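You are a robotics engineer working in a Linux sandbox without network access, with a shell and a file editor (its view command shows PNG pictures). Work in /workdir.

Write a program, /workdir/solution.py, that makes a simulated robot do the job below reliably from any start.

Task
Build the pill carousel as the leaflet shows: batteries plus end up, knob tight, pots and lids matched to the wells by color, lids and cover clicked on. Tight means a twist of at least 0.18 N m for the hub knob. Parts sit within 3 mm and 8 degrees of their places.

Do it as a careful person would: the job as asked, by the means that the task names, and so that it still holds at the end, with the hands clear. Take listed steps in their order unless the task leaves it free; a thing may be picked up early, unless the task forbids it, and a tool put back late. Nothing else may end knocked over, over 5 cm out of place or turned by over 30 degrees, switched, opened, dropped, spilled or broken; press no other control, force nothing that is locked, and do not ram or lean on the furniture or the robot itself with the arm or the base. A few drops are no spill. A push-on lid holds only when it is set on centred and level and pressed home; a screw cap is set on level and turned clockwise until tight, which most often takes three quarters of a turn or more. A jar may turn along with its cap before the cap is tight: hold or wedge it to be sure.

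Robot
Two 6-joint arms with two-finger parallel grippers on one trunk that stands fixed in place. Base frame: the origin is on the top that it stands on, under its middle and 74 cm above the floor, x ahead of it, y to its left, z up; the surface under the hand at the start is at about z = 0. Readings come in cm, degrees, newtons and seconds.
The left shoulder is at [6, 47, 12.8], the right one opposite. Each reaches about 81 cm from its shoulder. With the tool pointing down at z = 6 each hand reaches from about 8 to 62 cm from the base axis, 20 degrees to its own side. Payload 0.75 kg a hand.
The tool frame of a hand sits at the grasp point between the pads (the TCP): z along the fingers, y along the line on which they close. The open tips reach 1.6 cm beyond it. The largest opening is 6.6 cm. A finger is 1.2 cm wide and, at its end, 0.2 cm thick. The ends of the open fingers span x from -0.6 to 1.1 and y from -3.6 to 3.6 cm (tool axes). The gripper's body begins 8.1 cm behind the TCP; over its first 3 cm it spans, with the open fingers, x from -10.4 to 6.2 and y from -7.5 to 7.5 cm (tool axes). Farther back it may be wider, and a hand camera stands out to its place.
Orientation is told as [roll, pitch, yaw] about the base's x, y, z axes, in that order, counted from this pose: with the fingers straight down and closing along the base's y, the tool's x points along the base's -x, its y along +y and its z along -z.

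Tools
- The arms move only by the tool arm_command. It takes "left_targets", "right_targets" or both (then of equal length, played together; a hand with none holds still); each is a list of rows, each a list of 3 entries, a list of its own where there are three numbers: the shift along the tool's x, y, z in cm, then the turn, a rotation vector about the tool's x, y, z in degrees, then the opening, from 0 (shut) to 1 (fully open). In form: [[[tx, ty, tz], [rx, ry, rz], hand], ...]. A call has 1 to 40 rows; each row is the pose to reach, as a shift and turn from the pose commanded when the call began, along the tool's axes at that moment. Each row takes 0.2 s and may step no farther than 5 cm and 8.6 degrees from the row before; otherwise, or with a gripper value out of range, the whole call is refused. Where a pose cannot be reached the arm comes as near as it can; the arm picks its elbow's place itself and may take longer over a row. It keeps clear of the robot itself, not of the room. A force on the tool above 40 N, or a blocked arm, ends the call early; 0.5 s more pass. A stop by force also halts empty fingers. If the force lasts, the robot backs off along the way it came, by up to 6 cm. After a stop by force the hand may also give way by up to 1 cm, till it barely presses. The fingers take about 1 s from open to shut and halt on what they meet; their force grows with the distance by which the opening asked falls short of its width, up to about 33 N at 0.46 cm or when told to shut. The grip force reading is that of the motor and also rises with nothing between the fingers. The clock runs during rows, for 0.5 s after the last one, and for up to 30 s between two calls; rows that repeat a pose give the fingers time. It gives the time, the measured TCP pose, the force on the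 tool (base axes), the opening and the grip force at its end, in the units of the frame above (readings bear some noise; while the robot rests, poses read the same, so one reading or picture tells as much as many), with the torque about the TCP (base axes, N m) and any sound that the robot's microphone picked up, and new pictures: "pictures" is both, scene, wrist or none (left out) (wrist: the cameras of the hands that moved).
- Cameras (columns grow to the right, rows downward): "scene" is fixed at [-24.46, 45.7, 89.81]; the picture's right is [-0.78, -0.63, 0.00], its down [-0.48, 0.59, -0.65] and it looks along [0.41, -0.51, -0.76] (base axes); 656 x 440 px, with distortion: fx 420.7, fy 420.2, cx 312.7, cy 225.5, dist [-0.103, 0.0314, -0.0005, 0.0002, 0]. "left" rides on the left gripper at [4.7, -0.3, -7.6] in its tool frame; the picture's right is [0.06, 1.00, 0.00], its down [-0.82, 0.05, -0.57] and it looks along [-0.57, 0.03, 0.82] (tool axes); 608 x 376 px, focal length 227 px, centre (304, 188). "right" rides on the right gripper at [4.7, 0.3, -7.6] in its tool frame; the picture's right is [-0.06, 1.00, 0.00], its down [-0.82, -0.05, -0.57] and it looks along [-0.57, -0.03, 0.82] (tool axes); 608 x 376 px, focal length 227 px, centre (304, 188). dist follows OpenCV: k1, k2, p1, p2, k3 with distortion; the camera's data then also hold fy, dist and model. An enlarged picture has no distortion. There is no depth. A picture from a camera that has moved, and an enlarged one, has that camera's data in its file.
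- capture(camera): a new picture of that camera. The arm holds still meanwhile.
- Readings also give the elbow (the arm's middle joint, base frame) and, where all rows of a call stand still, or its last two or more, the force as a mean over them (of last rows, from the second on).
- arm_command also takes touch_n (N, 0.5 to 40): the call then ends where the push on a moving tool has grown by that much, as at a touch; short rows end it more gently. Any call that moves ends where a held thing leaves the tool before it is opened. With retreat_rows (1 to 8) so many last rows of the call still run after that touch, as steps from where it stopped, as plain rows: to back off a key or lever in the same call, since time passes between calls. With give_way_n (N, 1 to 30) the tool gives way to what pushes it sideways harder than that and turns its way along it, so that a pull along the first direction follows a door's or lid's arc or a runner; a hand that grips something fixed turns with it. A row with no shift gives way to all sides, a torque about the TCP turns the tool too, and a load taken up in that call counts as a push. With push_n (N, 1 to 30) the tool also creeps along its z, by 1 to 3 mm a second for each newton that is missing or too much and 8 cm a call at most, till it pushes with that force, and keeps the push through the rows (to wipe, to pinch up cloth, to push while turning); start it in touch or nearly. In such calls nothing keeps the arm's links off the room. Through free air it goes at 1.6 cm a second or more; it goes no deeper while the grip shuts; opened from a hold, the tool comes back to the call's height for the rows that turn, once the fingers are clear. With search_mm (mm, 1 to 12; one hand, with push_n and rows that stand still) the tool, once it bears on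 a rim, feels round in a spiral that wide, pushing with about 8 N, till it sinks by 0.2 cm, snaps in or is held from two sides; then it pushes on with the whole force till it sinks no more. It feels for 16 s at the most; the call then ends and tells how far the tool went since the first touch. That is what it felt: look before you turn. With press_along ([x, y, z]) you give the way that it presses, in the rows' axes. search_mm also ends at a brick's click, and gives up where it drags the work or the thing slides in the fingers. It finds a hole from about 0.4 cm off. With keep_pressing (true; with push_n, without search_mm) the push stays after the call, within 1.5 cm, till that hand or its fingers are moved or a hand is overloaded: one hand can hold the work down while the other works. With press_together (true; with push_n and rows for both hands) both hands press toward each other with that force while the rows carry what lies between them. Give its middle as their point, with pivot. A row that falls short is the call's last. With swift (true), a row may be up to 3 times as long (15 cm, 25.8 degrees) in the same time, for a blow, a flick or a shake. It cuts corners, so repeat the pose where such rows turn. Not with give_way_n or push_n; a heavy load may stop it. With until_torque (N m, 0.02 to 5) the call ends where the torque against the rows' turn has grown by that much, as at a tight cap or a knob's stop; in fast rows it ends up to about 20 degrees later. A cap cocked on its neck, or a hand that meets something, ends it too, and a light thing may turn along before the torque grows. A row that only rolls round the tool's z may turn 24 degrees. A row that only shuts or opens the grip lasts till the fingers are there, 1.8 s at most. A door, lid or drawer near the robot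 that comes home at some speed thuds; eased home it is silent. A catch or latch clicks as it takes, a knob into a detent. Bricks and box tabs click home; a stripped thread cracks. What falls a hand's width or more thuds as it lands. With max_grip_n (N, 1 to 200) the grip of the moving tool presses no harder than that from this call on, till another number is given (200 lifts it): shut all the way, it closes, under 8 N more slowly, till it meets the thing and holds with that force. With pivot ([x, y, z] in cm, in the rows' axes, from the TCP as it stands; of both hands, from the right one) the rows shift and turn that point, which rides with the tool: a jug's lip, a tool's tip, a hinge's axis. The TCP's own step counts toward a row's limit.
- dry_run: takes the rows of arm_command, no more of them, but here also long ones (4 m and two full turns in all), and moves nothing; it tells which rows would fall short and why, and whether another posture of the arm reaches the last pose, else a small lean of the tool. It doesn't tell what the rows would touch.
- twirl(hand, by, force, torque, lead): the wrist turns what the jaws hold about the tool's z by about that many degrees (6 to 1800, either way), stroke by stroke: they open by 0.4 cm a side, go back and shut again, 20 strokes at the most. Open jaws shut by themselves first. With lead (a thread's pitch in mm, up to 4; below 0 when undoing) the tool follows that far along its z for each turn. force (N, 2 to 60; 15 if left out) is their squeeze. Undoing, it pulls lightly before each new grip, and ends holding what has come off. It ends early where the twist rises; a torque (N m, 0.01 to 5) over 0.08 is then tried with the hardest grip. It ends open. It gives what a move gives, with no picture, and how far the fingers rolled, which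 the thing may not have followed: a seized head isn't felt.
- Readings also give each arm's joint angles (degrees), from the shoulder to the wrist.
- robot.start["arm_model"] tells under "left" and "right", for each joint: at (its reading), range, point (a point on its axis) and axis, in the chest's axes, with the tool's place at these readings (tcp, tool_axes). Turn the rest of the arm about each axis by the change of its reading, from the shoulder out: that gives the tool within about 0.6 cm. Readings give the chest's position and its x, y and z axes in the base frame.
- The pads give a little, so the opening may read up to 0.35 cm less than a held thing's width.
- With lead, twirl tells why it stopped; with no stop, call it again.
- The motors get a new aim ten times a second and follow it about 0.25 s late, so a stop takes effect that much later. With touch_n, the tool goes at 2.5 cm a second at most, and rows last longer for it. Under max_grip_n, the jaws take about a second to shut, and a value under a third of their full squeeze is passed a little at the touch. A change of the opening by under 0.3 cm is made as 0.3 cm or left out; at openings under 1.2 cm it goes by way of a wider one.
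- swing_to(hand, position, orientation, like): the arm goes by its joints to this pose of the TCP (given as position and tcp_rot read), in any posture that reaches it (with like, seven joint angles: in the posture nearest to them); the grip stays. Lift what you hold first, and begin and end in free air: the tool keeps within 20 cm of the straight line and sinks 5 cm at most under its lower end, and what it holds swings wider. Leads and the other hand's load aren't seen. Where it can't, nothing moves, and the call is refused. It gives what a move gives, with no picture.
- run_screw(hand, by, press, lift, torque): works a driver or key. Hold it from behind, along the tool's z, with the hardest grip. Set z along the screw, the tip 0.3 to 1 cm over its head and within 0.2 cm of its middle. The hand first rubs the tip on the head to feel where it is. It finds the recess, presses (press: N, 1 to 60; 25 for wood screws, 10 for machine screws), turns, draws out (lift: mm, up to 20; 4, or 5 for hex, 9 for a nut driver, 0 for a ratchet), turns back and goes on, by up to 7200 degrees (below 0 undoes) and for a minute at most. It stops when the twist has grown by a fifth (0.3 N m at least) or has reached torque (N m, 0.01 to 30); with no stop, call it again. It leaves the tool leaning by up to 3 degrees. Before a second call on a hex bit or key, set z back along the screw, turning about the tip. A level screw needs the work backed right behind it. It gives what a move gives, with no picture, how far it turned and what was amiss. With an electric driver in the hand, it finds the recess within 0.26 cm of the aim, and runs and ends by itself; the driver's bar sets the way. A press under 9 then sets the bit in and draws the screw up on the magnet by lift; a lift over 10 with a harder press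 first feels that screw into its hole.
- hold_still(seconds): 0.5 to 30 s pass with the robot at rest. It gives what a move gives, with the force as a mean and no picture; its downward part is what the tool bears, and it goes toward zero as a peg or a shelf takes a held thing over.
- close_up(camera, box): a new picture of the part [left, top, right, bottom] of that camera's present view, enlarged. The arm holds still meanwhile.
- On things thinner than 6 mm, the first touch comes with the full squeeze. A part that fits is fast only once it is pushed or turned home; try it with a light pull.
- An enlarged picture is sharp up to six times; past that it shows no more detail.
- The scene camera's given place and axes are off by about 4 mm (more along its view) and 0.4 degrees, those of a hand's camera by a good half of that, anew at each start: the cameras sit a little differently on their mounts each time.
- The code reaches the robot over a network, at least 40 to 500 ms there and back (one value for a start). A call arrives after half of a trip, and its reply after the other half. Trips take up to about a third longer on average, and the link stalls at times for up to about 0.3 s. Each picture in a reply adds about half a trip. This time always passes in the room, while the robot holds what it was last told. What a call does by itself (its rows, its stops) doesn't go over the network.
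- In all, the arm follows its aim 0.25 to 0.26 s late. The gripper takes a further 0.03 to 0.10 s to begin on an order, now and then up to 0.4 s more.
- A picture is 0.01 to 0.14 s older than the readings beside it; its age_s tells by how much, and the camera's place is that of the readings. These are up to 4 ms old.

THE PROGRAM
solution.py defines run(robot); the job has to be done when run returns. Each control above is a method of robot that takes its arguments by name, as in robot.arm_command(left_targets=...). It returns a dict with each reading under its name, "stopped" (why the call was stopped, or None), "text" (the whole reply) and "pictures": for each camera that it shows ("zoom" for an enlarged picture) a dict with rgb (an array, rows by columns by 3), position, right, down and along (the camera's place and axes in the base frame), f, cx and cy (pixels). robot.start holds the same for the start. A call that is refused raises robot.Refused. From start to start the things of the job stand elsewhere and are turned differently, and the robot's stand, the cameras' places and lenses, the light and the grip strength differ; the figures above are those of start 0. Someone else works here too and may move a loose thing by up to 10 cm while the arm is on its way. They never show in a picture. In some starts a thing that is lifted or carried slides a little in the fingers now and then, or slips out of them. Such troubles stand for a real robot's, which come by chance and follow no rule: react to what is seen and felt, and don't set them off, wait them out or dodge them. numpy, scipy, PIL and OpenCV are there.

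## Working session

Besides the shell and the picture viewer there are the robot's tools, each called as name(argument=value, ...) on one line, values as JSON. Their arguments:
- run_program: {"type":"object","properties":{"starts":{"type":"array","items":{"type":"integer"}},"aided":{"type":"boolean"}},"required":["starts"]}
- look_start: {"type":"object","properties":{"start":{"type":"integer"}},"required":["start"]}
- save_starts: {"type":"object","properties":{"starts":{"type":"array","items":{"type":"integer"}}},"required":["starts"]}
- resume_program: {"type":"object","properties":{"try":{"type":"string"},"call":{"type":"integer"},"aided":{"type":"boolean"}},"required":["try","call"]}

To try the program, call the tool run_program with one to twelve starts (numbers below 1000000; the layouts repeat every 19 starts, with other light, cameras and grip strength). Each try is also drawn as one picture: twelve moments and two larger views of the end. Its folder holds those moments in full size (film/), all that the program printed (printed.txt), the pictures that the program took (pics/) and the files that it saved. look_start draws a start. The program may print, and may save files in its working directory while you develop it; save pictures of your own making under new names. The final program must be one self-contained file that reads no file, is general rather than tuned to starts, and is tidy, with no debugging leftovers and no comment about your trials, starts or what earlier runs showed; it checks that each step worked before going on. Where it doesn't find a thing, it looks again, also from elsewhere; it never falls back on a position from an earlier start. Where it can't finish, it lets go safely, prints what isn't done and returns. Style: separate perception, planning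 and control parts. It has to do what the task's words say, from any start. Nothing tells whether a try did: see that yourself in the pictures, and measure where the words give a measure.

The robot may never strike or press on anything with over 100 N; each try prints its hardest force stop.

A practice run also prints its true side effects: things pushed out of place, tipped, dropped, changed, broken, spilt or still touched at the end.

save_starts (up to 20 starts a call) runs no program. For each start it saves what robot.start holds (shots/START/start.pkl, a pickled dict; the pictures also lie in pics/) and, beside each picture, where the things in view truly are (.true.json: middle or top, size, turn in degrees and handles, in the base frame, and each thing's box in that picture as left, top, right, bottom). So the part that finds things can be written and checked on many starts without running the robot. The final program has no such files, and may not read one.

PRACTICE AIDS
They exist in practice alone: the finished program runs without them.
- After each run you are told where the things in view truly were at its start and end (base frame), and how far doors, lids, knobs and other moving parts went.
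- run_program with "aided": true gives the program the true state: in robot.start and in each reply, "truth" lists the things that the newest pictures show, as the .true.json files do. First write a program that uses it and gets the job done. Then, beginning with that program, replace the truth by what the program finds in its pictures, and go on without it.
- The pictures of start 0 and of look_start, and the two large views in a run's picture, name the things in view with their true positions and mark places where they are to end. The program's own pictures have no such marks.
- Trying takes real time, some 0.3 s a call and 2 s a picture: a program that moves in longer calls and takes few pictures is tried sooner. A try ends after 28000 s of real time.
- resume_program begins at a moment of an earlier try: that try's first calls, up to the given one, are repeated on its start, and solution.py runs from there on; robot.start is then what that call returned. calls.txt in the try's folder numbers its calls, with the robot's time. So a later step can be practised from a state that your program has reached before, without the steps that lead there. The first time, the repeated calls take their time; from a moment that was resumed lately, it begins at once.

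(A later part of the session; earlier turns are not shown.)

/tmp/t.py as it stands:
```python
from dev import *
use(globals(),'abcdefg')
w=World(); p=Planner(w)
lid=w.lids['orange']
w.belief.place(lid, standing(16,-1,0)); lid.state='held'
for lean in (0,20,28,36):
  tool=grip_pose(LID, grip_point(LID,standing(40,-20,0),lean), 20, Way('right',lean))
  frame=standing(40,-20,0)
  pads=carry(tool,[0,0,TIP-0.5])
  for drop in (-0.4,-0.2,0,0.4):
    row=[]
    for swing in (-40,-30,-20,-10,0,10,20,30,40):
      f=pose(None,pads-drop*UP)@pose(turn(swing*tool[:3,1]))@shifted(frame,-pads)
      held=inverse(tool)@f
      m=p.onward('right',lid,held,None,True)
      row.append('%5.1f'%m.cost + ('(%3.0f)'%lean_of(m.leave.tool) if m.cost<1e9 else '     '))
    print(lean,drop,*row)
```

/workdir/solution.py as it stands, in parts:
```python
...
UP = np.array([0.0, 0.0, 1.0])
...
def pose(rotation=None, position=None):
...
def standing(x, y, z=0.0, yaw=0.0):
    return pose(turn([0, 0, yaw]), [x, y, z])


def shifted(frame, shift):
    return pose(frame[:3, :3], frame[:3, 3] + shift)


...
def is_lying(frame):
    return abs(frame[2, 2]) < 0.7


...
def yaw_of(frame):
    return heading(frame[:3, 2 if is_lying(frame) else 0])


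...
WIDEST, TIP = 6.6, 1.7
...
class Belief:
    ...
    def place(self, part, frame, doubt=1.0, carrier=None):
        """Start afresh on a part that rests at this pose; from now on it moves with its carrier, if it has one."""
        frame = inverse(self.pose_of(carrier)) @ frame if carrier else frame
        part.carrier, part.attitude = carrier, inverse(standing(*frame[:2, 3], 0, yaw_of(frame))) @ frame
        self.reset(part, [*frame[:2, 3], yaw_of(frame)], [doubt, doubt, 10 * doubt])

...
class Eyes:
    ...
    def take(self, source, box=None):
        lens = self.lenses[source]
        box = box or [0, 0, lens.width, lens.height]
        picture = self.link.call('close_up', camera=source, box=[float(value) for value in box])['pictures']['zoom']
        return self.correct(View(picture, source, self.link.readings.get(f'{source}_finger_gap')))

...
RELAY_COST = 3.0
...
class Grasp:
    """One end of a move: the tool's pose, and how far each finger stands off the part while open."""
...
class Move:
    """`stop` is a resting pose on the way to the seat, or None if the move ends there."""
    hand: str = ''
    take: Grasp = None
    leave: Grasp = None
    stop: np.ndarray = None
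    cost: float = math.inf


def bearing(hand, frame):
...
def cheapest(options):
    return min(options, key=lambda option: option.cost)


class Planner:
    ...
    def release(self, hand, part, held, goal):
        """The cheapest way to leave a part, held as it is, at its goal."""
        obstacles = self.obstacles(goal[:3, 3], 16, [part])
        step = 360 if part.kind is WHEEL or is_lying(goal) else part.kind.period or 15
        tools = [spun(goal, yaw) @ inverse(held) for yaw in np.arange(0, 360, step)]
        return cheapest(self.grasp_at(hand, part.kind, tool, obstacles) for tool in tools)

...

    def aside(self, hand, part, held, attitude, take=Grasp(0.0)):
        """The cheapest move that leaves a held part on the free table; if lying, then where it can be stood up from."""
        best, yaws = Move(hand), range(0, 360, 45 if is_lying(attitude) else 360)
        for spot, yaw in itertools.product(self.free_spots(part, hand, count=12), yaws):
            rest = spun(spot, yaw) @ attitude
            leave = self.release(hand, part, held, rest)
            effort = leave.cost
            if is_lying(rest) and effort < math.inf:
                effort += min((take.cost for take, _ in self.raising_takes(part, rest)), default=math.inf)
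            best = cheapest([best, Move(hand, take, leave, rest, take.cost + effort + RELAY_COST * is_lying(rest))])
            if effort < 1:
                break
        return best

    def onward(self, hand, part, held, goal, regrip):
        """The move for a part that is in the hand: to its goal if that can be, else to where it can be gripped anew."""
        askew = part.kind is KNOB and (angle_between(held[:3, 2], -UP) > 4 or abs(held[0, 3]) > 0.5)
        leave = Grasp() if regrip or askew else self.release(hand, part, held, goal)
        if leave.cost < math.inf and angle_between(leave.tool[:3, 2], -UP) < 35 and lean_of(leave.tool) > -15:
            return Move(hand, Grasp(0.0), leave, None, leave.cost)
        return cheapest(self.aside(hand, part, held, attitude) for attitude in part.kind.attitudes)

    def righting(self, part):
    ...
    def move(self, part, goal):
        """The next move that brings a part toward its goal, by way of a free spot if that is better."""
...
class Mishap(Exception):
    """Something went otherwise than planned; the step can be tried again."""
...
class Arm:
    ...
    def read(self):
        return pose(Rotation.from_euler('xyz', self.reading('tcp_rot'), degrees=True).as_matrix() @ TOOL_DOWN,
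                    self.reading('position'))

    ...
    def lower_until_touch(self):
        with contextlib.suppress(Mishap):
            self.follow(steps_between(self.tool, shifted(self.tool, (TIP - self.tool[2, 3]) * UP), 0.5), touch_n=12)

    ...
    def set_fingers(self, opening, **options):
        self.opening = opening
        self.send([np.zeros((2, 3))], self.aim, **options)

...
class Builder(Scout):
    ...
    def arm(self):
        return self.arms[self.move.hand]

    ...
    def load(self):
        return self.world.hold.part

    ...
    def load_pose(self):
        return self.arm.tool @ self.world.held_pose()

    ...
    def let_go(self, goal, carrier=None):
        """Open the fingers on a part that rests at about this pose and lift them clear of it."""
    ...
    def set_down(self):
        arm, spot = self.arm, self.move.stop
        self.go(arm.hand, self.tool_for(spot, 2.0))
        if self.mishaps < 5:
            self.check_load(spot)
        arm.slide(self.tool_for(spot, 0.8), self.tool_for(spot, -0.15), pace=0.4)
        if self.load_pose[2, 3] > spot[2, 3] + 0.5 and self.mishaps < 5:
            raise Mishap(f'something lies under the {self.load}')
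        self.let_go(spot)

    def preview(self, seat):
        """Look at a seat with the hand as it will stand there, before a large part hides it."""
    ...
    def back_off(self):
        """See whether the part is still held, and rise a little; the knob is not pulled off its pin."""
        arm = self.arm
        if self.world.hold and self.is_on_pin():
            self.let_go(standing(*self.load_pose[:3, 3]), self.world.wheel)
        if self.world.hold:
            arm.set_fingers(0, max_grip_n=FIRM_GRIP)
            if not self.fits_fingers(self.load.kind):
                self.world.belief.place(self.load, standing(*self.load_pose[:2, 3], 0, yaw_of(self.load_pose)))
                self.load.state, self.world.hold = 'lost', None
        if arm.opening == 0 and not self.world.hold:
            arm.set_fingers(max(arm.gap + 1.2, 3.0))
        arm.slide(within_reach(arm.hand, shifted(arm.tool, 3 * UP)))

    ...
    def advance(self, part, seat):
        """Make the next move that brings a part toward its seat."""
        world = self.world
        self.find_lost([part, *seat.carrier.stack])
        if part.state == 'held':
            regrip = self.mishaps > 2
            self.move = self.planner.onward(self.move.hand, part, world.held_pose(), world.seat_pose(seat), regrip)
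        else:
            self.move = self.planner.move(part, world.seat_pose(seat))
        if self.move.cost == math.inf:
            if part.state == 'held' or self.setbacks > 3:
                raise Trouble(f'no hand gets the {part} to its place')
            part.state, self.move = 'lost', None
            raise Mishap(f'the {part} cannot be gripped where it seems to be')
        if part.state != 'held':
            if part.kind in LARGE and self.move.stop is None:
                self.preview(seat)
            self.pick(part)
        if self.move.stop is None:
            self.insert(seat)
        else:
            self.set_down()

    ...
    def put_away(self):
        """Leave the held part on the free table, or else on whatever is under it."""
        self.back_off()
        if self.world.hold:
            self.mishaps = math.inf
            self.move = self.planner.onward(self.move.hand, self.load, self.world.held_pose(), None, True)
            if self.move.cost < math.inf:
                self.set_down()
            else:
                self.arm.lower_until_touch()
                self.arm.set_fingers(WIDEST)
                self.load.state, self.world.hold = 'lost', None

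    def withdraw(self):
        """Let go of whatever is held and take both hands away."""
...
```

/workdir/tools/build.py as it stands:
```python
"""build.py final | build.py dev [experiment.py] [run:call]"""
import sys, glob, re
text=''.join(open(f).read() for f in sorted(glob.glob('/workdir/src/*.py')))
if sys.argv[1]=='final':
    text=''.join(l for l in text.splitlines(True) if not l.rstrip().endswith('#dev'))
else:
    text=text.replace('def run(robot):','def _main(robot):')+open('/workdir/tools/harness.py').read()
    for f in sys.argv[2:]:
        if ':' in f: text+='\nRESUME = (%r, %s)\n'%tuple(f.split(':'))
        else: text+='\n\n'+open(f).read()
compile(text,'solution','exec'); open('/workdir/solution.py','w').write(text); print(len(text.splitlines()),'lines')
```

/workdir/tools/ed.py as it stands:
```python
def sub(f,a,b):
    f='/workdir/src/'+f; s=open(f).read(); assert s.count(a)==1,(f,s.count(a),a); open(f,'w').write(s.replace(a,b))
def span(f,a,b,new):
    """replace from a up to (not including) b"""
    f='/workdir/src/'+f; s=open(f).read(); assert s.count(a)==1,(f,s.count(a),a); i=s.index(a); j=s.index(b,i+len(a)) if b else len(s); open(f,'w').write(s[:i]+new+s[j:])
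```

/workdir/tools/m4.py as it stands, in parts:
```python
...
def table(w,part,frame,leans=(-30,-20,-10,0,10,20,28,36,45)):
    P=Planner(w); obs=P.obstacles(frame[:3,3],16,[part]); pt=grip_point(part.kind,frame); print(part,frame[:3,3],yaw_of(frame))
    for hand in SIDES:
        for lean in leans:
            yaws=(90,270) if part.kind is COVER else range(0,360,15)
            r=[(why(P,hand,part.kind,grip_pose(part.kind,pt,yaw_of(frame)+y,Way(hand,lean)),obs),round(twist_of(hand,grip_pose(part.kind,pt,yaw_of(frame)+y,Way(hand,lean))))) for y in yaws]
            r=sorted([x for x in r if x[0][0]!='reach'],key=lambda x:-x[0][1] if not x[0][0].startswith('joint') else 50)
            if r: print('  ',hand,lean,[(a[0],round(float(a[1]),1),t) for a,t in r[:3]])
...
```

```bash
cd /workdir/tools; cat > /tmp/e.py <<'E'
from ed import *
sub('g_plan','''    """`stop` is a resting pose on the way to the seat, or None if the move ends there."""
''','''    """`stop` is a resting pose on the way to the seat, or None if the move ends there.

    The part is let go `short` cm above that pose.
    """
''')
sub('g_plan','''    stop: np.ndarray = None
    cost: float = math.inf
''','''    stop: np.ndarray = None
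    cost: float = math.inf
    short: float = 0.0
''')
sub('g_plan','''attitude, take=Grasp(0.0)):''','''attitude, take=Grasp(0.0), short=0.0):''')
sub('g_plan','''            leave = self.release(hand, part, held, rest)
''','''            leave = self.release(hand, part, held, shifted(rest, short * UP))
''')
sub('g_plan','''            best = cheapest([best, Move(hand, take, leave, rest, take.cost + effort + RELAY_COST * is_lying(rest))])
''','''            cost = take.cost + effort + RELAY_COST * is_lying(rest)
            best = cheapest([best, Move(hand, take, leave, rest, cost, short)])
''')
sub('g_plan','''        """The move for a part that is in the hand: to its goal if that can be, else to where it can be gripped anew."""
''','''        """The move for a part that is in the hand: to its goal if that can be, else to where it can be gripped anew.

        If the fingertips would reach the table before the part does, it is let go just above the table.
        """
''')
sub('g_plan','''        return cheapest(self.aside(hand, part, held, attitude) for attitude in part.kind.attitudes)
''','''        for short in (0, 0.3, 0.6, 1.2):
            best = cheapest(self.aside(hand, part, held, attitude, short=short) for attitude in part.kind.attitudes)
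            if best.cost < math.inf:
                break
        return best
''')
sub('i_job','''        arm, spot = self.arm, self.move.stop
''','''        arm, spot = self.arm, shifted(self.move.stop, self.move.short * UP)
''')
sub('i_job','''        self.let_go(spot)

''','''        self.let_go(self.move.stop)

    def lose_load(self):
        """Count the part that was held as lost; the search for it will begin under the hand."""
        self.world.belief.place(self.load, standing(*self.load_pose[:2, 3], 0, yaw_of(self.load_pose)))
        self.load.state, self.world.hold = 'lost', None

    def shed(self):
        """Leave the held part on whatever is under it."""
        self.arm.lower_until_touch()
        self.arm.set_fingers(WIDEST)
        self.lose_load()

''')
sub('i_job','''                self.world.belief.place(self.load, standing(*self.load_pose[:2, 3], 0, yaw_of(self.load_pose)))
                self.load.state, self.world.hold = 'lost', None
        if arm.opening''','''                self.lose_load()
        if arm.opening''')
sub('i_job','''            if part.state == 'held' or self.setbacks > 3:
                raise''','''            if part.state == 'held':
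                self.shed()
                raise Mishap(f'the {part} sat too askew to be set down level')
            if self.setbacks > 3:
                raise''')
sub('i_job','''                self.arm.lower_until_touch()
                self.arm.set_fingers(WIDEST)
                self.load.state, self.world.hold = 'lost', None

    def withdraw''','''                self.shed()

    def withdraw''')
E
PYTHONPATH=.:$PYTHONPATH python /tmp/e.py; diff -r ../bak/src_20 ../src | grep -c '^[<>]'; 
sed -i "s/row.append.*/row.append('%5.1f'%m.cost + ('(%3.0f,%.1f)'%(lean_of(m.leave.tool),m.short) if m.cost<1e9 else '         '))/; s/for lean in (0,20,28,36)/for lean in (20,36)/; s/for drop in (-0.4,-0.2,0,0.4)/for drop in (-0.4,0)/; s/(-40,-30,-20,-10,0,10,20,30,40)/(-20,0,10,20,30,40)/" /tmp/t.py; time PYTHONPATH=.:$PYTHONPATH python /tmp/t.py; python build.py final && python lint.py; diff ../bak/final_03/solution.py ../solution.py
```

```text
0
2284 lines
single use: ['__str__', 'run']
undefined: set()
2285 lines; >120: 0 >130: 0 >140: 0 max 120
["                print(f'Setback with the {part}: {mishap}.')", "        print('The carousel is built.')", '        print(f\'Stopped: {trouble}. Not fitted: {", ".join(left) or "nothing"}.\')']
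Traceback (most recent call last):
  File "/tmp/e.py", line 2, in <module>
    sub('g_plan','''    """`stop` is a resting pose on the way to the seat, or None if the move ends there."""
    ~~~^^^^^^^^^^^^^^^^^^^^^^^^^^^^^^^^^^^^^^^^^^^^^^^^^^^^^^^^^^^^^^^^^^^^^^^^^^^^^^^^^^^^^^^^^^^^^^^^^^^^^^^
    ''','''    """`stop` is a resting pose on the way to the seat, or None if the move ends there.
    ^^^^^^^^^^^^^^^^^^^^^^^^^^^^^^^^^^^^^^^^^^^^^^^^^^^^^^^^^^^^^^^^^^^^^^^^^^^^^^^^^^^^^^^^^^^^^^
    ...<2 lines>...
        """
        ^^^
    ''')
    ^^^^
  File "/workdir/tools/ed.py", line 2, in sub
    f='/workdir/src/'+f; s=open(f).read(); assert s.count(a)==1,(f,s.count(a),a); open(f,'w').write(s.replace(a,b))
                           ~~~~^^^
FileNotFoundError: [Errno 2] No such file or directory: '/workdir/src/g_plan'
Traceback (most recent call last):
  File "/tmp/t.py", line 16, in <module>
    row.append('%5.1f'%m.cost + ('(%3.0f,%.1f)'%(lean_of(m.leave.tool),m.short) if m.cost<1e9 else '         '))
                                                                       ^^^^^^^
AttributeError: 'Move' object has no attribute 'short'

real	0m1.262s
user	0m1.241s
sys	0m0.089s
```

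```bash
cd /workdir/tools; sed -i "s/sub('g_plan'/sub('g_plan.py'/; s/sub('i_job'/sub('i_job.py'/" /tmp/e.py; PYTHONPATH=.:$PYTHONPATH python /tmp/e.py && PYTHONPATH=.:$PYTHONPATH python /tmp/t.py; python build.py final && python lint.py; diff ../bak/final_03/solution.py ../solution.py
```

```text
20 -0.4   2.0( -0,0.0)   2.0( 20,0.3)   1.3( 30,0.6)   1.6( 40,0.6)   1.7( 50,0.6)   inf         
20 0   0.5( -0,0.0)   1.6( 20,0.0)   2.1( 30,0.0)   1.3( 40,0.3)   1.5( 50,0.3)   inf         
36 -0.4   2.0( 16,0.3)   1.9( 36,0.6)   2.1( 46,0.6)   1.5( 56,1.2)   inf            inf         
36 0   1.7( 16,0.0)   1.5( 36,0.3)   1.7( 46,0.3)   0.2( 56,1.2)   inf            inf         
2307 lines
single use: ['__str__', 'run']
undefined: set()
2308 lines; >120: 0 >130: 0 >140: 0 max 120
["                print(f'Setback with the {part}: {mishap}.')", "        print('The carousel is built.')", '        print(f\'Stopped: {trouble}. Not fitted: {", ".join(left) or "nothing"}.\')']
1210c1210,1213
<     """`stop` is a resting pose on the way to the seat, or None if the move ends there."""
---
>     """`stop` is a resting pose on the way to the seat, or None if the move ends there.
> 
>     The part is let go `short` cm above that pose.
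>     """
1215a1219
>     short: float = 0.0
1340c1344
<     def aside(self, hand, part, held, attitude, take=Grasp(0.0)):
---
>     def aside(self, hand, part, held, attitude, take=Grasp(0.0), short=0.0):
1345c1349
<             leave = self.release(hand, part, held, rest)
---
>             leave = self.release(hand, part, held, shifted(rest, short * UP))
1349c1353,1354
<             best = cheapest([best, Move(hand, take, leave, rest, take.cost + effort + RELAY_COST * is_lying(rest))])
---
>             cost = take.cost + effort + RELAY_COST * is_lying(rest)
>             best = cheapest([best, Move(hand, take, leave, rest, cost, short)])
1355c1360,1363
<         """The move for a part that is in the hand: to its goal if that can be, else to where it can be gripped anew."""
---
>         """The move for a part that is in the hand: to its goal if that can be, else to where it can be gripped anew.
> 
>         If the fingertips would reach the table before the part does, it is let go just above the table.
>         """
1360c1368,1372
<         return cheapest(self.aside(hand, part, held, attitude) for attitude in part.kind.attitudes)
---
>         for short in (0, 0.3, 0.6, 1.2):
>             best = cheapest(self.aside(hand, part, held, attitude, short=short) for attitude in part.kind.attitudes)
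>             if best.cost < math.inf:
>                 break
>         return best
1972c1984
<         arm, spot = self.arm, self.move.stop
---
>         arm, spot = self.arm, shifted(self.move.stop, self.move.short * UP)
1979c1991,2002
<         self.let_go(spot)
---
>         self.let_go(self.move.stop)
> 
>     def lose_load(self):
>         """Count the part that was held as lost; the search for it will begin under the hand."""
>         self.world.belief.place(self.load, standing(*self.load_pose[:2, 3], 0, yaw_of(self.load_pose)))
>         self.load.state, self.world.hold = 'lost', None
> 
>     def shed(self):
>         """Leave the held part on whatever is under it."""
>         self.arm.lower_until_touch()
>         self.arm.set_fingers(WIDEST)
>         self.lose_load()
2149,2150c2172
<                 self.world.belief.place(self.load, standing(*self.load_pose[:2, 3], 0, yaw_of(self.load_pose)))
<                 self.load.state, self.world.hold = 'lost', None
---
>                 self.lose_load()
2178c2200,2203
<             if part.state == 'held' or self.setbacks > 3:
---
>             if part.state == 'held':
>                 self.shed()
>                 raise Mishap(f'the {part} sat too askew to be set down level')
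>             if self.setbacks > 3:
2261,2263c2286
<                 self.arm.lower_until_touch()
<                 self.arm.set_fingers(WIDEST)
<                 self.load.state, self.world.hold = 'lost', None
---
>                 self.shed()
```

```bash
cd /workdir; for s in 319 326 327 332 334 336 337 338 340 354; do ls -d runs/*_start$s 2>/dev/null; done; mkdir -p bak/final_04; cp solution.py bak/final_04/; cp -r src bak/src_21; python -c "import ast;ast.parse(open('solution.py').read())"
```

```text
(no output)
```

run_program(starts=[335,319,326,327,332,334,336,337,338,340,354])

```text
start 335: the program ran to its end; ended at 1448 s after 690 calls; force stops 0; side effects: none; picture: runs/054_start335/film.png
truly, at the start (base frame, cm): carousel base middle [32.5, 5.9, 3.5], turned -90.0 degrees; battery middle [21.2, 48.5, 2.5], turned -117.0 degrees; battery middle [13.4, 29.1, 2.5], turned 0.0 degrees; pill pot middle [9.1, -1.8, 1.7], turned 54.0 degrees; pill pot middle [26.7, -38.5, 1.7], turned 148.0 degrees; pill pot middle [31.9, -30.8, 1.7], turned -97.0 degrees; pill pot middle [13.4, -23.0, 1.7], turned -93.0 degrees; pill pot middle [22.3, -13.4, 1.7], turned -90.0 degrees; pill pot middle [25.8, -24.4, 1.7], turned -95.0 degrees; pill pot middle [30.3, -15.3, 1.7], turned 100.0 degrees; brass bushing middle [22.4, 37.9, 1.9], turned 62.0 degrees; day wheel middle [39.5, 34.3, 1.8], turned -61.0 degrees; pill pot lid middle [42.9, -38.6, 0.6], turned -30.0 degrees; pill pot lid middle [62.6, -18.9, 0.6], turned 156.0 degrees; pill pot lid middle [47.4, -13.1, 0.6], turned 118.0 degrees; pill pot lid middle [39.5, -30.1, 0.6], turned -77.0 degrees
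truly, at the end (base frame, cm): carousel base middle [32.5, 5.9, 3.5], turned -90.0 degrees; pill pot middle [35.5, 15.2, 4.5], turned -55.0 degrees; pill pot middle [39.8, 11.5, 4.5], turned -32.0 degrees; pill pot middle [39.5, 5.9, 4.5], turned -77.0 degrees; pill pot middle [35.1, 2.6, 4.5], turned -21.0 degrees; pill pot middle [29.8, 4.0, 4.5], turned 133.0 degrees; day wheel middle [33.9, 8.9, 4.2], turned -92.0 degrees; pill pot lid middle [27.5, 9.2, 5.9], turned 13.0 degrees; pill pot lid middle [30.1, 14.1, 5.9], turned 35.0 degrees; pill pot lid middle [35.5, 15.2, 5.9], turned -154.0 degrees; pill pot lid middle [39.8, 11.5, 5.9], turned -16.0 degrees; pill pot lid middle [39.5, 5.9, 5.9], turned -65.0 degrees; pill pot lid middle [35.1, 2.6, 5.9], turned 6.0 degrees; pill pot lid middle [29.8, 4.0, 6.1], turned 29.0 degrees; battery cover middle [34.0, -4.6, 5.7], turned 90.0 degrees; hub knob middle [34.0, 9.0, 7.1], turned -70.0 degrees
Setback with the battery: stopped in row 6 (right hand): the held thing left the tool; the commanded pose is now the measured one.
Setback with the battery: the battery is not where it was.
The carousel is built.

start 319: the program ran to its end; ended at 1383 s after 650 calls; force stops 0; side effects: none; picture: runs/054_start319/film.png
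truly, at the start (base frame, cm): carousel base middle [28.2, 9.4, 3.5], turned -90.0 degrees; pill pot middle [11.2, -4.5, 1.7], turned 140.0 degrees; pill pot middle [10.7, -27.0, 1.7], turned -7.0 degrees; pill pot middle [27.4, -26.0, 1.7], turned -75.0 degrees; pill pot middle [8.1, -19.6, 1.7], turned 64.0 degrees; pill pot middle [22.2, -12.5, 1.7], turned -67.0 degrees; pill pot middle [15.2, -12.3, 1.7], turned -2.0 degrees; pill pot middle [30.6, -14.0, 1.7], turned -11.0 degrees; brass bushing middle [12.5, 26.9, 1.9], turned -78.0 degrees; day wheel middle [35.2, 40.2, 1.8], turned -69.0 degrees; pill pot lid middle [21.6, -36.6, 0.6], turned 0.0 degrees; pill pot lid middle [52.0, -15.9, 0.6], turned -126.0 degrees; pill pot lid middle [40.3, -9.8, 0.6], turned -92.0 degrees; pill pot lid middle [38.4, -27.0, 0.6], turned -77.0 degrees; pill pot lid middle [48.7, 3.8, 0.6], turned -1.0 degrees; pill pot lid middle [47.0, -24.0, 0.6], turned 146.0 degrees
truly, at the end (base frame, cm): carousel base middle [28.2, 9.5, 3.5], turned -90.0 degrees; pill pot middle [23.3, 12.7, 4.5], turned 79.0 degrees; pill pot middle [31.2, 18.9, 4.5], turned -45.0 degrees; pill pot middle [35.5, 15.4, 4.5], turned 95.0 degrees; pill pot middle [35.4, 9.8, 4.5], turned -53.0 degrees; pill pot middle [31.1, 6.4, 4.5], turned 28.0 degrees; pill pot middle [25.7, 7.6, 4.5], turned 16.0 degrees; day wheel middle [29.7, 12.6, 4.2], turned -90.0 degrees; pill pot lid middle [23.3, 12.7, 5.9], turned 30.0 degrees; pill pot lid middle [25.8, 17.6, 5.9], turned -21.0 degrees; pill pot lid middle [31.2, 18.9, 5.9], turned -3.0 degrees; pill pot lid middle [35.5, 15.4, 5.9], turned -17.0 degrees; pill pot lid middle [35.4, 9.8, 5.9], turned -78.0 degrees; pill pot lid middle [31.1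, 6.4, 5.9], turned -154.0 degrees; pill pot lid middle [25.7, 7.6, 5.9], turned 12.0 degrees; battery cover middle [29.7, -1.0, 5.7], turned 90.0 degrees
The carousel is built.

start 326: the program ran to its end; ended at 1388 s after 690 calls; force stops 0; side effects: none; picture: runs/054_start326/film.png
truly, at the start (base frame, cm): carousel base middle [35.6, 5.4, 3.5], turned -91.0 degrees; battery middle [19.2, 13.0, 2.5], turned 78.0 degrees; battery middle [21.8, 22.9, 2.5], turned -3.0 degrees; pill pot middle [10.3, -2.4, 1.7], turned -177.0 degrees; pill pot middle [28.9, -42.4, 1.7], turned 83.0 degrees; pill pot middle [23.6, -24.1, 1.7], turned -61.0 degrees; pill pot middle [10.9, -29.6, 1.7], turned 66.0 degrees; pill pot middle [30.3, -21.7, 1.7], turned -63.0 degrees; pill pot middle [21.5, -12.7, 1.7], turned -45.0 degrees; pill pot middle [28.6, -14.2, 1.7], turned 52.0 degrees; brass bushing middle [44.0, 50.3, 1.9], turned 170.0 degrees; day wheel middle [41.0, 33.5, 1.8], turned -65.0 degrees; pill pot lid middle [44.6, -43.2, 0.6], turned 154.0 degrees; pill pot lid middle [51.4, -23.5, 0.6], turned 93.0 degrees; pill pot lid middle [36.6, -13.1, 0.6], turned -110.0 degrees; pill pot lid middle [35.6, -31.0, 0.6], turned -61.0 degrees
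truly, at the end (base frame, cm): carousel base middle [35.6, 5.5, 3.5], turned -91.0 degrees; battery middle [38.9, -5.0, 4.9], turned 17.0 degrees; battery middle [35.1, -5.1, 4.9], turned -4.0 degrees; pill pot middle [38.8, 14.7, 4.5], turned -32.0 degrees; pill pot middle [43.0, 11.2, 4.5], turned 123.0 degrees; pill pot middle [42.8, 5.7, 4.5], turned -66.0 degrees; pill pot middle [38.4, 2.2, 4.5], turned -37.0 degrees; pill pot middle [33.0, 3.6, 4.5], turned 65.0 degrees; day wheel middle [37.2, 8.5, 4.2], turned -92.0 degrees; pill pot lid middle [30.8, 8.7, 5.9], turned -148.0 degrees; pill pot lid middle [33.3, 13.6, 5.9], turned -166.0 degrees; pill pot lid middle [38.8, 14.7, 5.9], turned -62.0 degrees; pill pot lid middle [43.0, 11.2, 5.9], turned 11.0 degrees; pill pot lid middle [42.8, 5.7, 5.9], turned 69.0 degrees; pill pot lid middle [38.4, 2.2, 5.9], turned 108.0 degrees; pill pot lid middle [33.0, 3.6, 6.1], turned 13.0 degrees
Setback with the purple pot: the fingers missed the purple pot.
Setback with the pink lid: the pink lid has slid in the fingers.
The carousel is built.

start 327: the program ran to its end; ended at 199 s after 126 calls; force stops 0; side effects: none; picture: runs/054_start327/film.png
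truly, at the start (base frame, cm): carousel base middle [24.4, 3.1, 3.5], turned -90.0 degrees; battery middle [22.9, 34.0, 2.5], turned -10.0 degrees; battery middle [35.6, 61.5, 2.5], turned -65.0 degrees; pill pot middle [16.7, -16.0, 1.7], turned 78.0 degrees; pill pot middle [6.0, -30.0, 1.7], turned 127.0 degrees; pill pot middle [29.3, -33.5, 1.7], turned 33.0 degrees; pill pot middle [12.1, -23.6, 1.7], turned 174.0 degrees; pill pot middle [26.4, -24.7, 1.7], turned 167.0 degrees; pill pot middle [19.3, -23.1, 1.7], turned 147.0 degrees; pill pot middle [31.0, -15.1, 1.7], turned -75.0 degrees; brass bushing middle [24.1, 40.5, 1.9], turned 17.0 degrees; day wheel middle [39.2, 33.7, 1.8], turned -76.0 degrees; pill pot lid middle [32.2, -45.8, 0.6], turned 95.0 degrees; pill pot lid middle [48.3, -21.6, 0.6], turned 115.0 degrees; pill pot lid middle [39.9, -15.0, 0.6], turned -98.0 degrees; pill pot lid middle [38.8, -33.7, 0.6], turned -58.0 degrees
truly, at the end (base frame, cm): carousel base middle [24.4, 3.1, 3.5], turned -90.0 degrees; battery middle [22.9, 34.0, 2.5], turned -10.0 degrees; battery middle [35.6, 61.5, 2.5], turned -65.0 degrees; pill pot middle [16.7, -16.0, 1.7], turned 78.0 degrees; pill pot middle [6.0, -30.0, 1.7], turned 127.0 degrees; pill pot middle [29.3, -33.5, 1.7], turned 33.0 degrees; pill pot middle [12.1, -23.6, 1.7], turned 174.0 degrees; pill pot middle [26.4, -24.7, 1.7], turned 167.0 degrees; pill pot middle [19.3, -23.1, 1.7], turned 147.0 degrees; pill pot middle [31.0, -15.1, 1.7], turned -75.0 degrees; brass bushing middle [24.1, 40.5, 1.9], turned 17.0 degrees; day wheel middle [39.2, 33.7, 1.8], turned -76.0 degrees; pill pot lid middle [32.2, -45.8, 0.6], turned 95.0 degrees; pill pot lid middle [48.3, -21.6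, 0.6], turned 115.0 degrees; pill pot lid middle [39.9, -15.0, 0.6], turned -98.0 degrees; pill pot lid middle [38.8, -33.7, 0.6], turned -58.0 degrees
Stopped: the wheel is nowhere to be seen. Not fitted: battery, battery, cover, bushing, wheel, knob, green pot, yellow pot, orange pot, red pot, pink pot, purple pot, blue pot, green lid, yellow lid, orange lid, red lid, pink lid, purple lid, blue lid.

start 332: the program ran to its end; ended at 1591 s after 718 calls; force stops 0; side effects: none; picture: runs/054_start332/film.png
truly, at the start (base frame, cm): carousel base middle [32.5, 5.9, 3.5], turned -90.0 degrees; battery middle [22.5, 34.2, 2.5], turned 6.0 degrees; battery middle [7.8, 33.6, 2.5], turned 84.0 degrees; pill pot middle [14.5, -13.5, 1.7], turned -111.0 degrees; pill pot middle [19.3, -40.2, 1.7], turned -44.0 degrees; pill pot middle [31.5, -29.2, 1.7], turned 170.0 degrees; pill pot middle [14.3, -26.2, 1.7], turned -111.0 degrees; pill pot middle [20.8, -13.8, 1.7], turned -70.0 degrees; pill pot middle [28.3, -21.6, 1.7], turned -85.0 degrees; pill pot middle [31.3, -12.0, 1.7], turned -112.0 degrees; brass bushing middle [36.5, 52.4, 1.9], turned -1.0 degrees; day wheel middle [40.3, 34.2, 1.8], turned -79.0 degrees; pill pot lid middle [33.5, -45.3, 0.6], turned 161.0 degrees; pill pot lid middle [45.6, -26.0, 0.6], turned -89.0 degrees; pill pot lid middle [46.4, -12.7, 0.6], turned 47.0 degrees; pill pot lid middle [39.0, -33.4, 0.6], turned -73.0 degrees
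truly, at the end (base frame, cm): carousel base middle [32.5, 6.0, 3.5], turned -90.0 degrees; pill pot middle [27.6, 9.2, 4.5], turned -128.0 degrees; pill pot middle [30.0, 14.2, 4.5], turned 45.0 degrees; pill pot middle [35.5, 15.4, 4.5], turned -130.0 degrees; pill pot middle [39.8, 11.8, 4.5], turned -51.0 degrees; pill pot middle [39.7, 6.2, 4.5], turned -72.0 degrees; pill pot middle [35.4, 2.8, 4.5], turned -103.0 degrees; pill pot middle [30.0, 4.0, 4.5], turned -98.0 degrees; brass bushing middle [34.0, 9.1, 4.3], turned -77.0 degrees; day wheel middle [34.0, 9.1, 4.2], turned -90.0 degrees; pill pot lid middle [27.6, 9.2, 5.9], turned -135.0 degrees; pill pot lid middle [30.0, 14.2, 5.9], turned -105.0 degrees; pill pot lid middle [35.5, 15.4, 5.9], turned 137.0 degrees; pill pot lid middle [39.8, 11.8, 5.9], turned 4.0 degrees; pill pot lid middle [39.7, 6.2, 5.9], turned 12.0 degrees; pill pot lid middle [35.4, 2.8, 5.9], turned 42.0 degrees
Setback with the battery: stopped in row 6 (right hand): the held thing left the tool; the commanded pose is now the measured one.
Setback with the orange pot: the orange pot has slid in the fingers.
Setback with the orange pot: the orange pot has slid in the fingers.
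Setback with the pink pot: the pink pot does not go home.
The carousel is built.

start 334: the program ran to its end; ended at 1710 s after 709 calls; force stops 0; side effects: none; picture: runs/054_start334/film.png
truly, at the start (base frame, cm): carousel base middle [31.4, 7.8, 3.5], turned -79.0 degrees; battery middle [24.0, 59.2, 2.5], turned -108.0 degrees; battery middle [21.3, 30.9, 2.5], turned 89.0 degrees; pill pot middle [23.7, -12.5, 1.7], turned 113.0 degrees; pill pot middle [17.1, -33.2, 1.7], turned -1.0 degrees; pill pot middle [26.9, -30.7, 1.7], turned -75.0 degrees; pill pot middle [7.0, -20.3, 1.7], turned -60.0 degrees; pill pot middle [29.8, -24.4, 1.7], turned -99.0 degrees; pill pot middle [15.2, -23.6, 1.7], turned -29.0 degrees; pill pot middle [31.2, -13.0, 1.7], turned 162.0 degrees; brass bushing middle [34.3, 28.0, 1.9], turned 62.0 degrees; day wheel middle [49.4, 41.1, 1.8], turned -177.0 degrees; pill pot lid middle [35.0, -36.2, 0.6], turned 85.0 degrees; pill pot lid middle [55.6, -20.5, 0.6], turned -105.0 degrees; pill pot lid middle [41.0, -11.8, 0.6], turned -88.0 degrees; pill pot lid middle [38.5, -29.4, 0.6], turned -79.0 degrees
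truly, at the end (base frame, cm): carousel base middle [31.0, 8.6, 3.5], turned -77.0 degrees; battery middle [33.0, -1.8, 4.9], turned 72.0 degrees; pill pot middle [25.6, 10.5, 4.5], turned 125.0 degrees; pill pot middle [26.8, 16.0, 4.5], turned 71.0 degrees; pill pot middle [31.8, 18.3, 4.5], turned -20.0 degrees; pill pot middle [36.8, 16.0, 4.5], turned -17.0 degrees; pill pot middle [38.1, 10.5, 4.5], turned -87.0 degrees; pill pot middle [34.7, 6.1, 4.5], turned -2.0 degrees; pill pot middle [29.1, 6.1, 4.5], turned -167.0 degrees; brass bushing middle [31.8, 12.0, 4.3], turned 44.0 degrees; day wheel middle [31.9, 11.9, 4.2], turned -77.0 degrees; pill pot lid middle [25.6, 10.5, 5.9], turned 144.0 degrees; pill pot lid middle [26.8, 16.0, 5.9], turned -167.0 degrees; pill pot lid middle [31.8, 18.3, 5.9], turned 14.0 degrees; pill pot lid middle [36.8, 16.0, 5.9], turned -5.0 degrees; pill pot lid middle [38.1, 10.5, 5.9], turned 15.0 degrees
Setback with the yellow pot: the yellow pot is not where it was.
The carousel is built.

start 336: the program ran to its end; ended at 1165 s after 584 calls; force stops 0; side effects: none; picture: runs/054_start336/film.png
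truly, at the start (base frame, cm): carousel base middle [34.1, -5.6, 3.5], turned 9.0 degrees; battery middle [18.1, 31.5, 2.5], turned 86.0 degrees; battery middle [19.6, 17.1, 2.5], turned -78.0 degrees; pill pot middle [18.9, -31.3, 1.7], turned 22.0 degrees; pill pot middle [19.2, -55.8, 1.7], turned 146.0 degrees; pill pot middle [31.3, -41.8, 1.7], turned 116.0 degrees; pill pot middle [23.2, -37.5, 1.7], turned -85.0 degrees; pill pot middle [29.3, -32.1, 1.7], turned -93.0 degrees; pill pot middle [5.3, -29.9, 1.7], turned 40.0 degrees; pill pot middle [30.1, -26.2, 1.7], turned -91.0 degrees; brass bushing middle [23.4, -22.0, 1.9], turned -88.0 degrees; day wheel middle [40.4, 24.6, 1.8], turned -69.0 degrees; pill pot lid middle [40.6, -53.4, 0.6], turned 113.0 degrees; pill pot lid middle [55.3, -34.8, 0.6], turned -88.0 degrees; pill pot lid middle [37.0, -23.4, 0.6], turned -91.0 degrees; pill pot lid middle [39.2, -42.0, 0.6], turned -78.0 degrees
truly, at the end (base frame, cm): carousel base middle [34.1, -5.5, 3.5], turned 8.0 degrees; pill pot middle [31.7, -10.8, 4.5], turned 107.0 degrees; pill pot middle [26.5, -9.1, 4.5], turned -116.0 degrees; pill pot middle [24.5, -3.9, 4.5], turned 125.0 degrees; pill pot middle [27.4, 0.9, 4.5], turned -44.0 degrees; pill pot middle [32.8, 1.6, 4.5], turned -130.0 degrees; pill pot middle [36.8, -2.2, 4.5], turned -10.0 degrees; pill pot middle [36.3, -7.8, 4.5], turned -112.0 degrees; day wheel middle [30.9, -4.5, 4.2], turned 8.0 degrees; pill pot lid middle [31.7, -10.8, 5.9], turned 152.0 degrees; pill pot lid middle [26.5, -9.1, 5.9], turned -34.0 degrees; pill pot lid middle [24.5, -3.9, 5.9], turned -38.0 degrees; pill pot lid middle [27.4, 0.9, 5.9], turned -40.0 degrees; pill pot lid middle [32.8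, 1.6, 5.9], turned -114.0 degrees; pill pot lid middle [36.8, -2.2, 5.9], turned -68.0 degrees; pill pot lid middle [36.3, -7.8, 5.9], turned -25.0 degrees
The carousel is built.

start 337: the program ran to its end; ended at 1841 s after 794 calls; force stops 0; side effects: none; picture: runs/054_start337/film.png
truly, at the start (base frame, cm): carousel base middle [29.9, 5.8, 3.5], turned -90.0 degrees; battery middle [22.2, 50.5, 2.5], turned -150.0 degrees; battery middle [45.0, 58.6, 2.5], turned -163.0 degrees; pill pot middle [10.2, -4.4, 1.7], turned 109.0 degrees; pill pot middle [23.6, -38.1, 1.7], turned 170.0 degrees; pill pot middle [26.2, -31.2, 1.7], turned -91.0 degrees; pill pot middle [6.7, -18.6, 1.7], turned -30.0 degrees; pill pot middle [28.3, -20.4, 1.7], turned -65.0 degrees; pill pot middle [15.1, -20.4, 1.7], turned -161.0 degrees; pill pot middle [21.3, -12.6, 1.7], turned 166.0 degrees; day wheel middle [40.8, 33.4, 1.8], turned -78.0 degrees; pill pot lid middle [42.1, -37.2, 0.6], turned 169.0 degrees; pill pot lid middle [54.6, -21.4, 0.6], turned -94.0 degrees; pill pot lid middle [37.3, -13.7, 0.6], turned -115.0 degrees; pill pot lid middle [33.4, -31.9, 0.6], turned -85.0 degrees; pill pot lid middle [46.5, -18.9, 0.6], turned -100.0 degrees
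truly, at the end (base frame, cm): carousel base middle [29.9, 5.8, 3.5], turned -90.0 degrees; pill pot middle [25.0, 8.8, 4.5], turned 32.0 degrees; pill pot middle [37.2, 11.6, 4.5], turned 30.0 degrees; pill pot middle [37.1, 6.0, 4.5], turned -53.0 degrees; pill pot middle [32.7, 2.5, 4.5], turned -118.0 degrees; pill pot middle [27.3, 3.8, 4.5], turned 176.0 degrees; day wheel middle [31.4, 8.8, 4.2], turned -91.0 degrees; pill pot lid middle [25.0, 8.8, 5.9], turned -130.0 degrees; pill pot lid middle [27.5, 13.9, 5.9], turned 11.0 degrees; pill pot lid middle [32.9, 15.1, 5.9], turned -57.0 degrees; pill pot lid middle [37.2, 11.6, 5.9], turned -25.0 degrees; pill pot lid middle [37.1, 6.0, 6.1], turned -87.0 degrees; pill pot lid middle [32.7, 2.5, 5.9], turned -8.0 degrees; pill pot lid middle [27.3, 3.8, 5.9], turned 22.0 degrees; battery cover middle [31.5, -4.7, 5.7], turned 90.0 degrees; hub knob middle [31.4, 8.9, 7.1], turned 23.0 degrees
Setback with the green pot: the fingers missed the green pot.
Setback with the pink lid: the pink lid has slid in the fingers.
The carousel is built.

start 338: the program ran to its end; ended at 1386 s after 687 calls; force stops 0; side effects: none; picture: runs/054_start338/film.png
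truly, at the start (base frame, cm): carousel base middle [28.2, 9.4, 3.5], turned -90.0 degrees; battery middle [15.6, 56.1, 2.5], turned 102.0 degrees; battery middle [10.5, 33.9, 2.5], turned 132.0 degrees; pill pot middle [11.2, -4.5, 1.7], turned 140.0 degrees; pill pot middle [10.7, -27.0, 1.7], turned -7.0 degrees; pill pot middle [27.4, -26.0, 1.7], turned -75.0 degrees; pill pot middle [8.1, -19.6, 1.7], turned 64.0 degrees; pill pot middle [22.2, -12.5, 1.7], turned -67.0 degrees; pill pot middle [15.2, -12.3, 1.7], turned -2.0 degrees; pill pot middle [30.6, -14.0, 1.7], turned -11.0 degrees; brass bushing middle [12.5, 26.9, 1.9], turned -78.0 degrees; day wheel middle [35.2, 40.2, 1.8], turned -69.0 degrees; pill pot lid middle [21.6, -36.6, 0.6], turned 0.0 degrees; pill pot lid middle [52.0, -15.9, 0.6], turned -126.0 degrees; pill pot lid middle [40.3, -9.8, 0.6], turned -92.0 degrees; pill pot lid middle [38.4, -27.0, 0.6], turned -77.0 degrees
truly, at the end (base frame, cm): carousel base middle [28.2, 9.5, 3.5], turned -90.0 degrees; pill pot middle [23.2, 12.7, 4.5], turned 79.0 degrees; pill pot middle [25.7, 17.7, 4.5], turned 37.0 degrees; pill pot middle [31.1, 18.8, 4.5], turned -44.0 degrees; pill pot middle [35.5, 15.2, 4.5], turned 109.0 degrees; pill pot middle [35.4, 9.8, 4.5], turned -54.0 degrees; pill pot middle [30.9, 6.4, 4.5], turned 29.0 degrees; pill pot middle [25.5, 7.6, 4.5], turned 2.0 degrees; day wheel middle [29.6, 12.6, 4.2], turned -91.0 degrees; pill pot lid middle [23.2, 12.7, 5.9], turned 30.0 degrees; pill pot lid middle [25.7, 17.7, 5.9], turned -8.0 degrees; pill pot lid middle [31.1, 18.8, 5.9], turned -1.0 degrees; pill pot lid middle [35.5, 15.2, 5.9], turned -17.0 degrees; pill pot lid middle [35.4, 9.8, 5.9],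 turned -78.0 degrees; pill pot lid middle [30.9, 6.4, 5.9], turned -111.0 degrees; pill pot lid middle [25.5, 7.6, 5.9], turned 11.0 degrees
Setback with the knob: the left arm fell short.
Setback with the knob: the left arm fell short.
The carousel is built.

start 340: the program ran to its end; ended at 1426 s after 672 calls; force stops 0; side effects: none; picture: runs/054_start340/film.png
truly, at the start (base frame, cm): carousel base middle [32.5, 5.9, 3.5], turned -90.0 degrees; battery middle [18.4, 47.1, 2.5], turned -157.0 degrees; pill pot middle [16.6, -0.2, 1.7], turned 3.0 degrees; pill pot middle [6.8, -30.8, 1.7], turned 141.0 degrees; pill pot middle [22.5, -29.3, 1.7], turned 41.0 degrees; pill pot middle [6.1, -19.8, 1.7], turned 131.0 degrees; pill pot middle [27.4, -17.8, 1.7], turned 102.0 degrees; pill pot middle [10.4, -8.9, 1.7], turned -105.0 degrees; pill pot middle [21.6, -12.6, 1.7], turned 93.0 degrees; brass bushing middle [48.6, 8.2, 1.9], turned -150.0 degrees; day wheel middle [39.2, 34.1, 1.8], turned -70.0 degrees; pill pot lid middle [54.0, -21.3, 0.6], turned -101.0 degrees; pill pot lid middle [40.0, -14.9, 0.6], turned -100.0 degrees; pill pot lid middle [37.1, -32.0, 0.6], turned -67.0 degrees; pill pot lid middle [48.1, -12.4, 0.6], turned 147.0 degrees; pill pot lid middle [52.0, -32.2, 0.6], turned -27.0 degrees
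truly, at the end (base frame, cm): carousel base middle [32.5, 5.9, 3.5], turned -90.0 degrees; pill pot middle [27.6, 9.2, 4.5], turned -57.0 degrees; pill pot middle [35.4, 15.4, 4.5], turned 116.0 degrees; pill pot middle [39.8, 11.9, 4.5], turned -167.0 degrees; pill pot middle [39.8, 6.3, 4.5], turned 147.0 degrees; pill pot middle [35.5, 2.8, 4.5], turned -74.0 degrees; pill pot middle [30.1, 4.0, 4.5], turned 108.0 degrees; brass bushing middle [34.0, 9.1, 4.3], turned -167.0 degrees; day wheel middle [34.0, 9.1, 4.2], turned -90.0 degrees; pill pot lid middle [27.6, 9.2, 5.9], turned -118.0 degrees; pill pot lid middle [30.1, 14.1, 5.9], turned 4.0 degrees; pill pot lid middle [35.4, 15.4, 5.9], turned -10.0 degrees; pill pot lid middle [39.8, 11.9, 5.9], turned -7.0 degrees; pill pot lid middle [39.8, 6.3, 5.9], turned 132.0 degrees; pill pot lid middle [35.5, 2.8, 5.9], turned -10.0 degrees; pill pot lid middle [30.1, 4.0, 5.9], turned 1.0 degrees
The carousel is built.

start 354: the program ran to its end; ended at 1658 s after 716 calls; force stops 0; side effects: none; picture: runs/054_start354/film.png
truly, at the start (base frame, cm): carousel base middle [32.5, 5.9, 3.5], turned -90.0 degrees; battery middle [21.2, 48.5, 2.5], turned -117.0 degrees; battery middle [13.4, 29.1, 2.5], turned 0.0 degrees; pill pot middle [9.1, -1.8, 1.7], turned 54.0 degrees; pill pot middle [26.7, -38.5, 1.7], turned 148.0 degrees; pill pot middle [31.9, -30.8, 1.7], turned -97.0 degrees; pill pot middle [13.4, -23.0, 1.7], turned -93.0 degrees; pill pot middle [22.3, -13.4, 1.7], turned -90.0 degrees; pill pot middle [25.8, -24.4, 1.7], turned -95.0 degrees; pill pot middle [30.3, -15.3, 1.7], turned 100.0 degrees; brass bushing middle [22.4, 37.9, 1.9], turned 62.0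 degrees; day wheel middle [39.5, 34.3, 1.8], turned -61.0 degrees; pill pot lid middle [42.9, -38.6, 0.6], turned -30.0 degrees; pill pot lid middle [62.6, -18.9, 0.6], turned 156.0 degrees; pill pot lid middle [47.4, -13.1, 0.6], turned 118.0 degrees; pill pot lid middle [39.5, -30.1, 0.6], turned -77.0 degrees
truly, at the end (base frame, cm): carousel base middle [32.5, 5.9, 3.5], turned -90.0 degrees; pill pot middle [27.5, 9.1, 4.5], turned -35.0 degrees; pill pot middle [29.9, 14.1, 4.5], turned -107.0 degrees; pill pot middle [35.2, 15.4, 4.5], turned -52.0 degrees; pill pot middle [39.6, 12.0, 4.5], turned -30.0 degrees; pill pot middle [39.7, 6.5, 4.5], turned -136.0 degrees; pill pot middle [35.4, 2.9, 4.5], turned -64.0 degrees; pill pot middle [30.0, 4.0, 4.5], turned 132.0 degrees; day wheel middle [33.9, 9.1, 4.2], turned -89.0 degrees; pill pot lid middle [27.5, 9.1, 5.9], turned 17.0 degrees; pill pot lid middle [29.9, 14.1, 5.9], turned 37.0 degrees; pill pot lid middle [35.2, 15.4, 5.9], turned -151.0 degrees; pill pot lid middle [39.6, 12.0, 5.9], turned -14.0 degrees; pill pot lid middle [39.7, 6.5, 5.9], turned -89.0 degrees; pill pot lid middle [35.4, 2.9, 5.9], turned 10.0 degrees; pill pot lid middle [30.0, 4.0, 5.9], turned -15.0 degrees
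The carousel is built.
```

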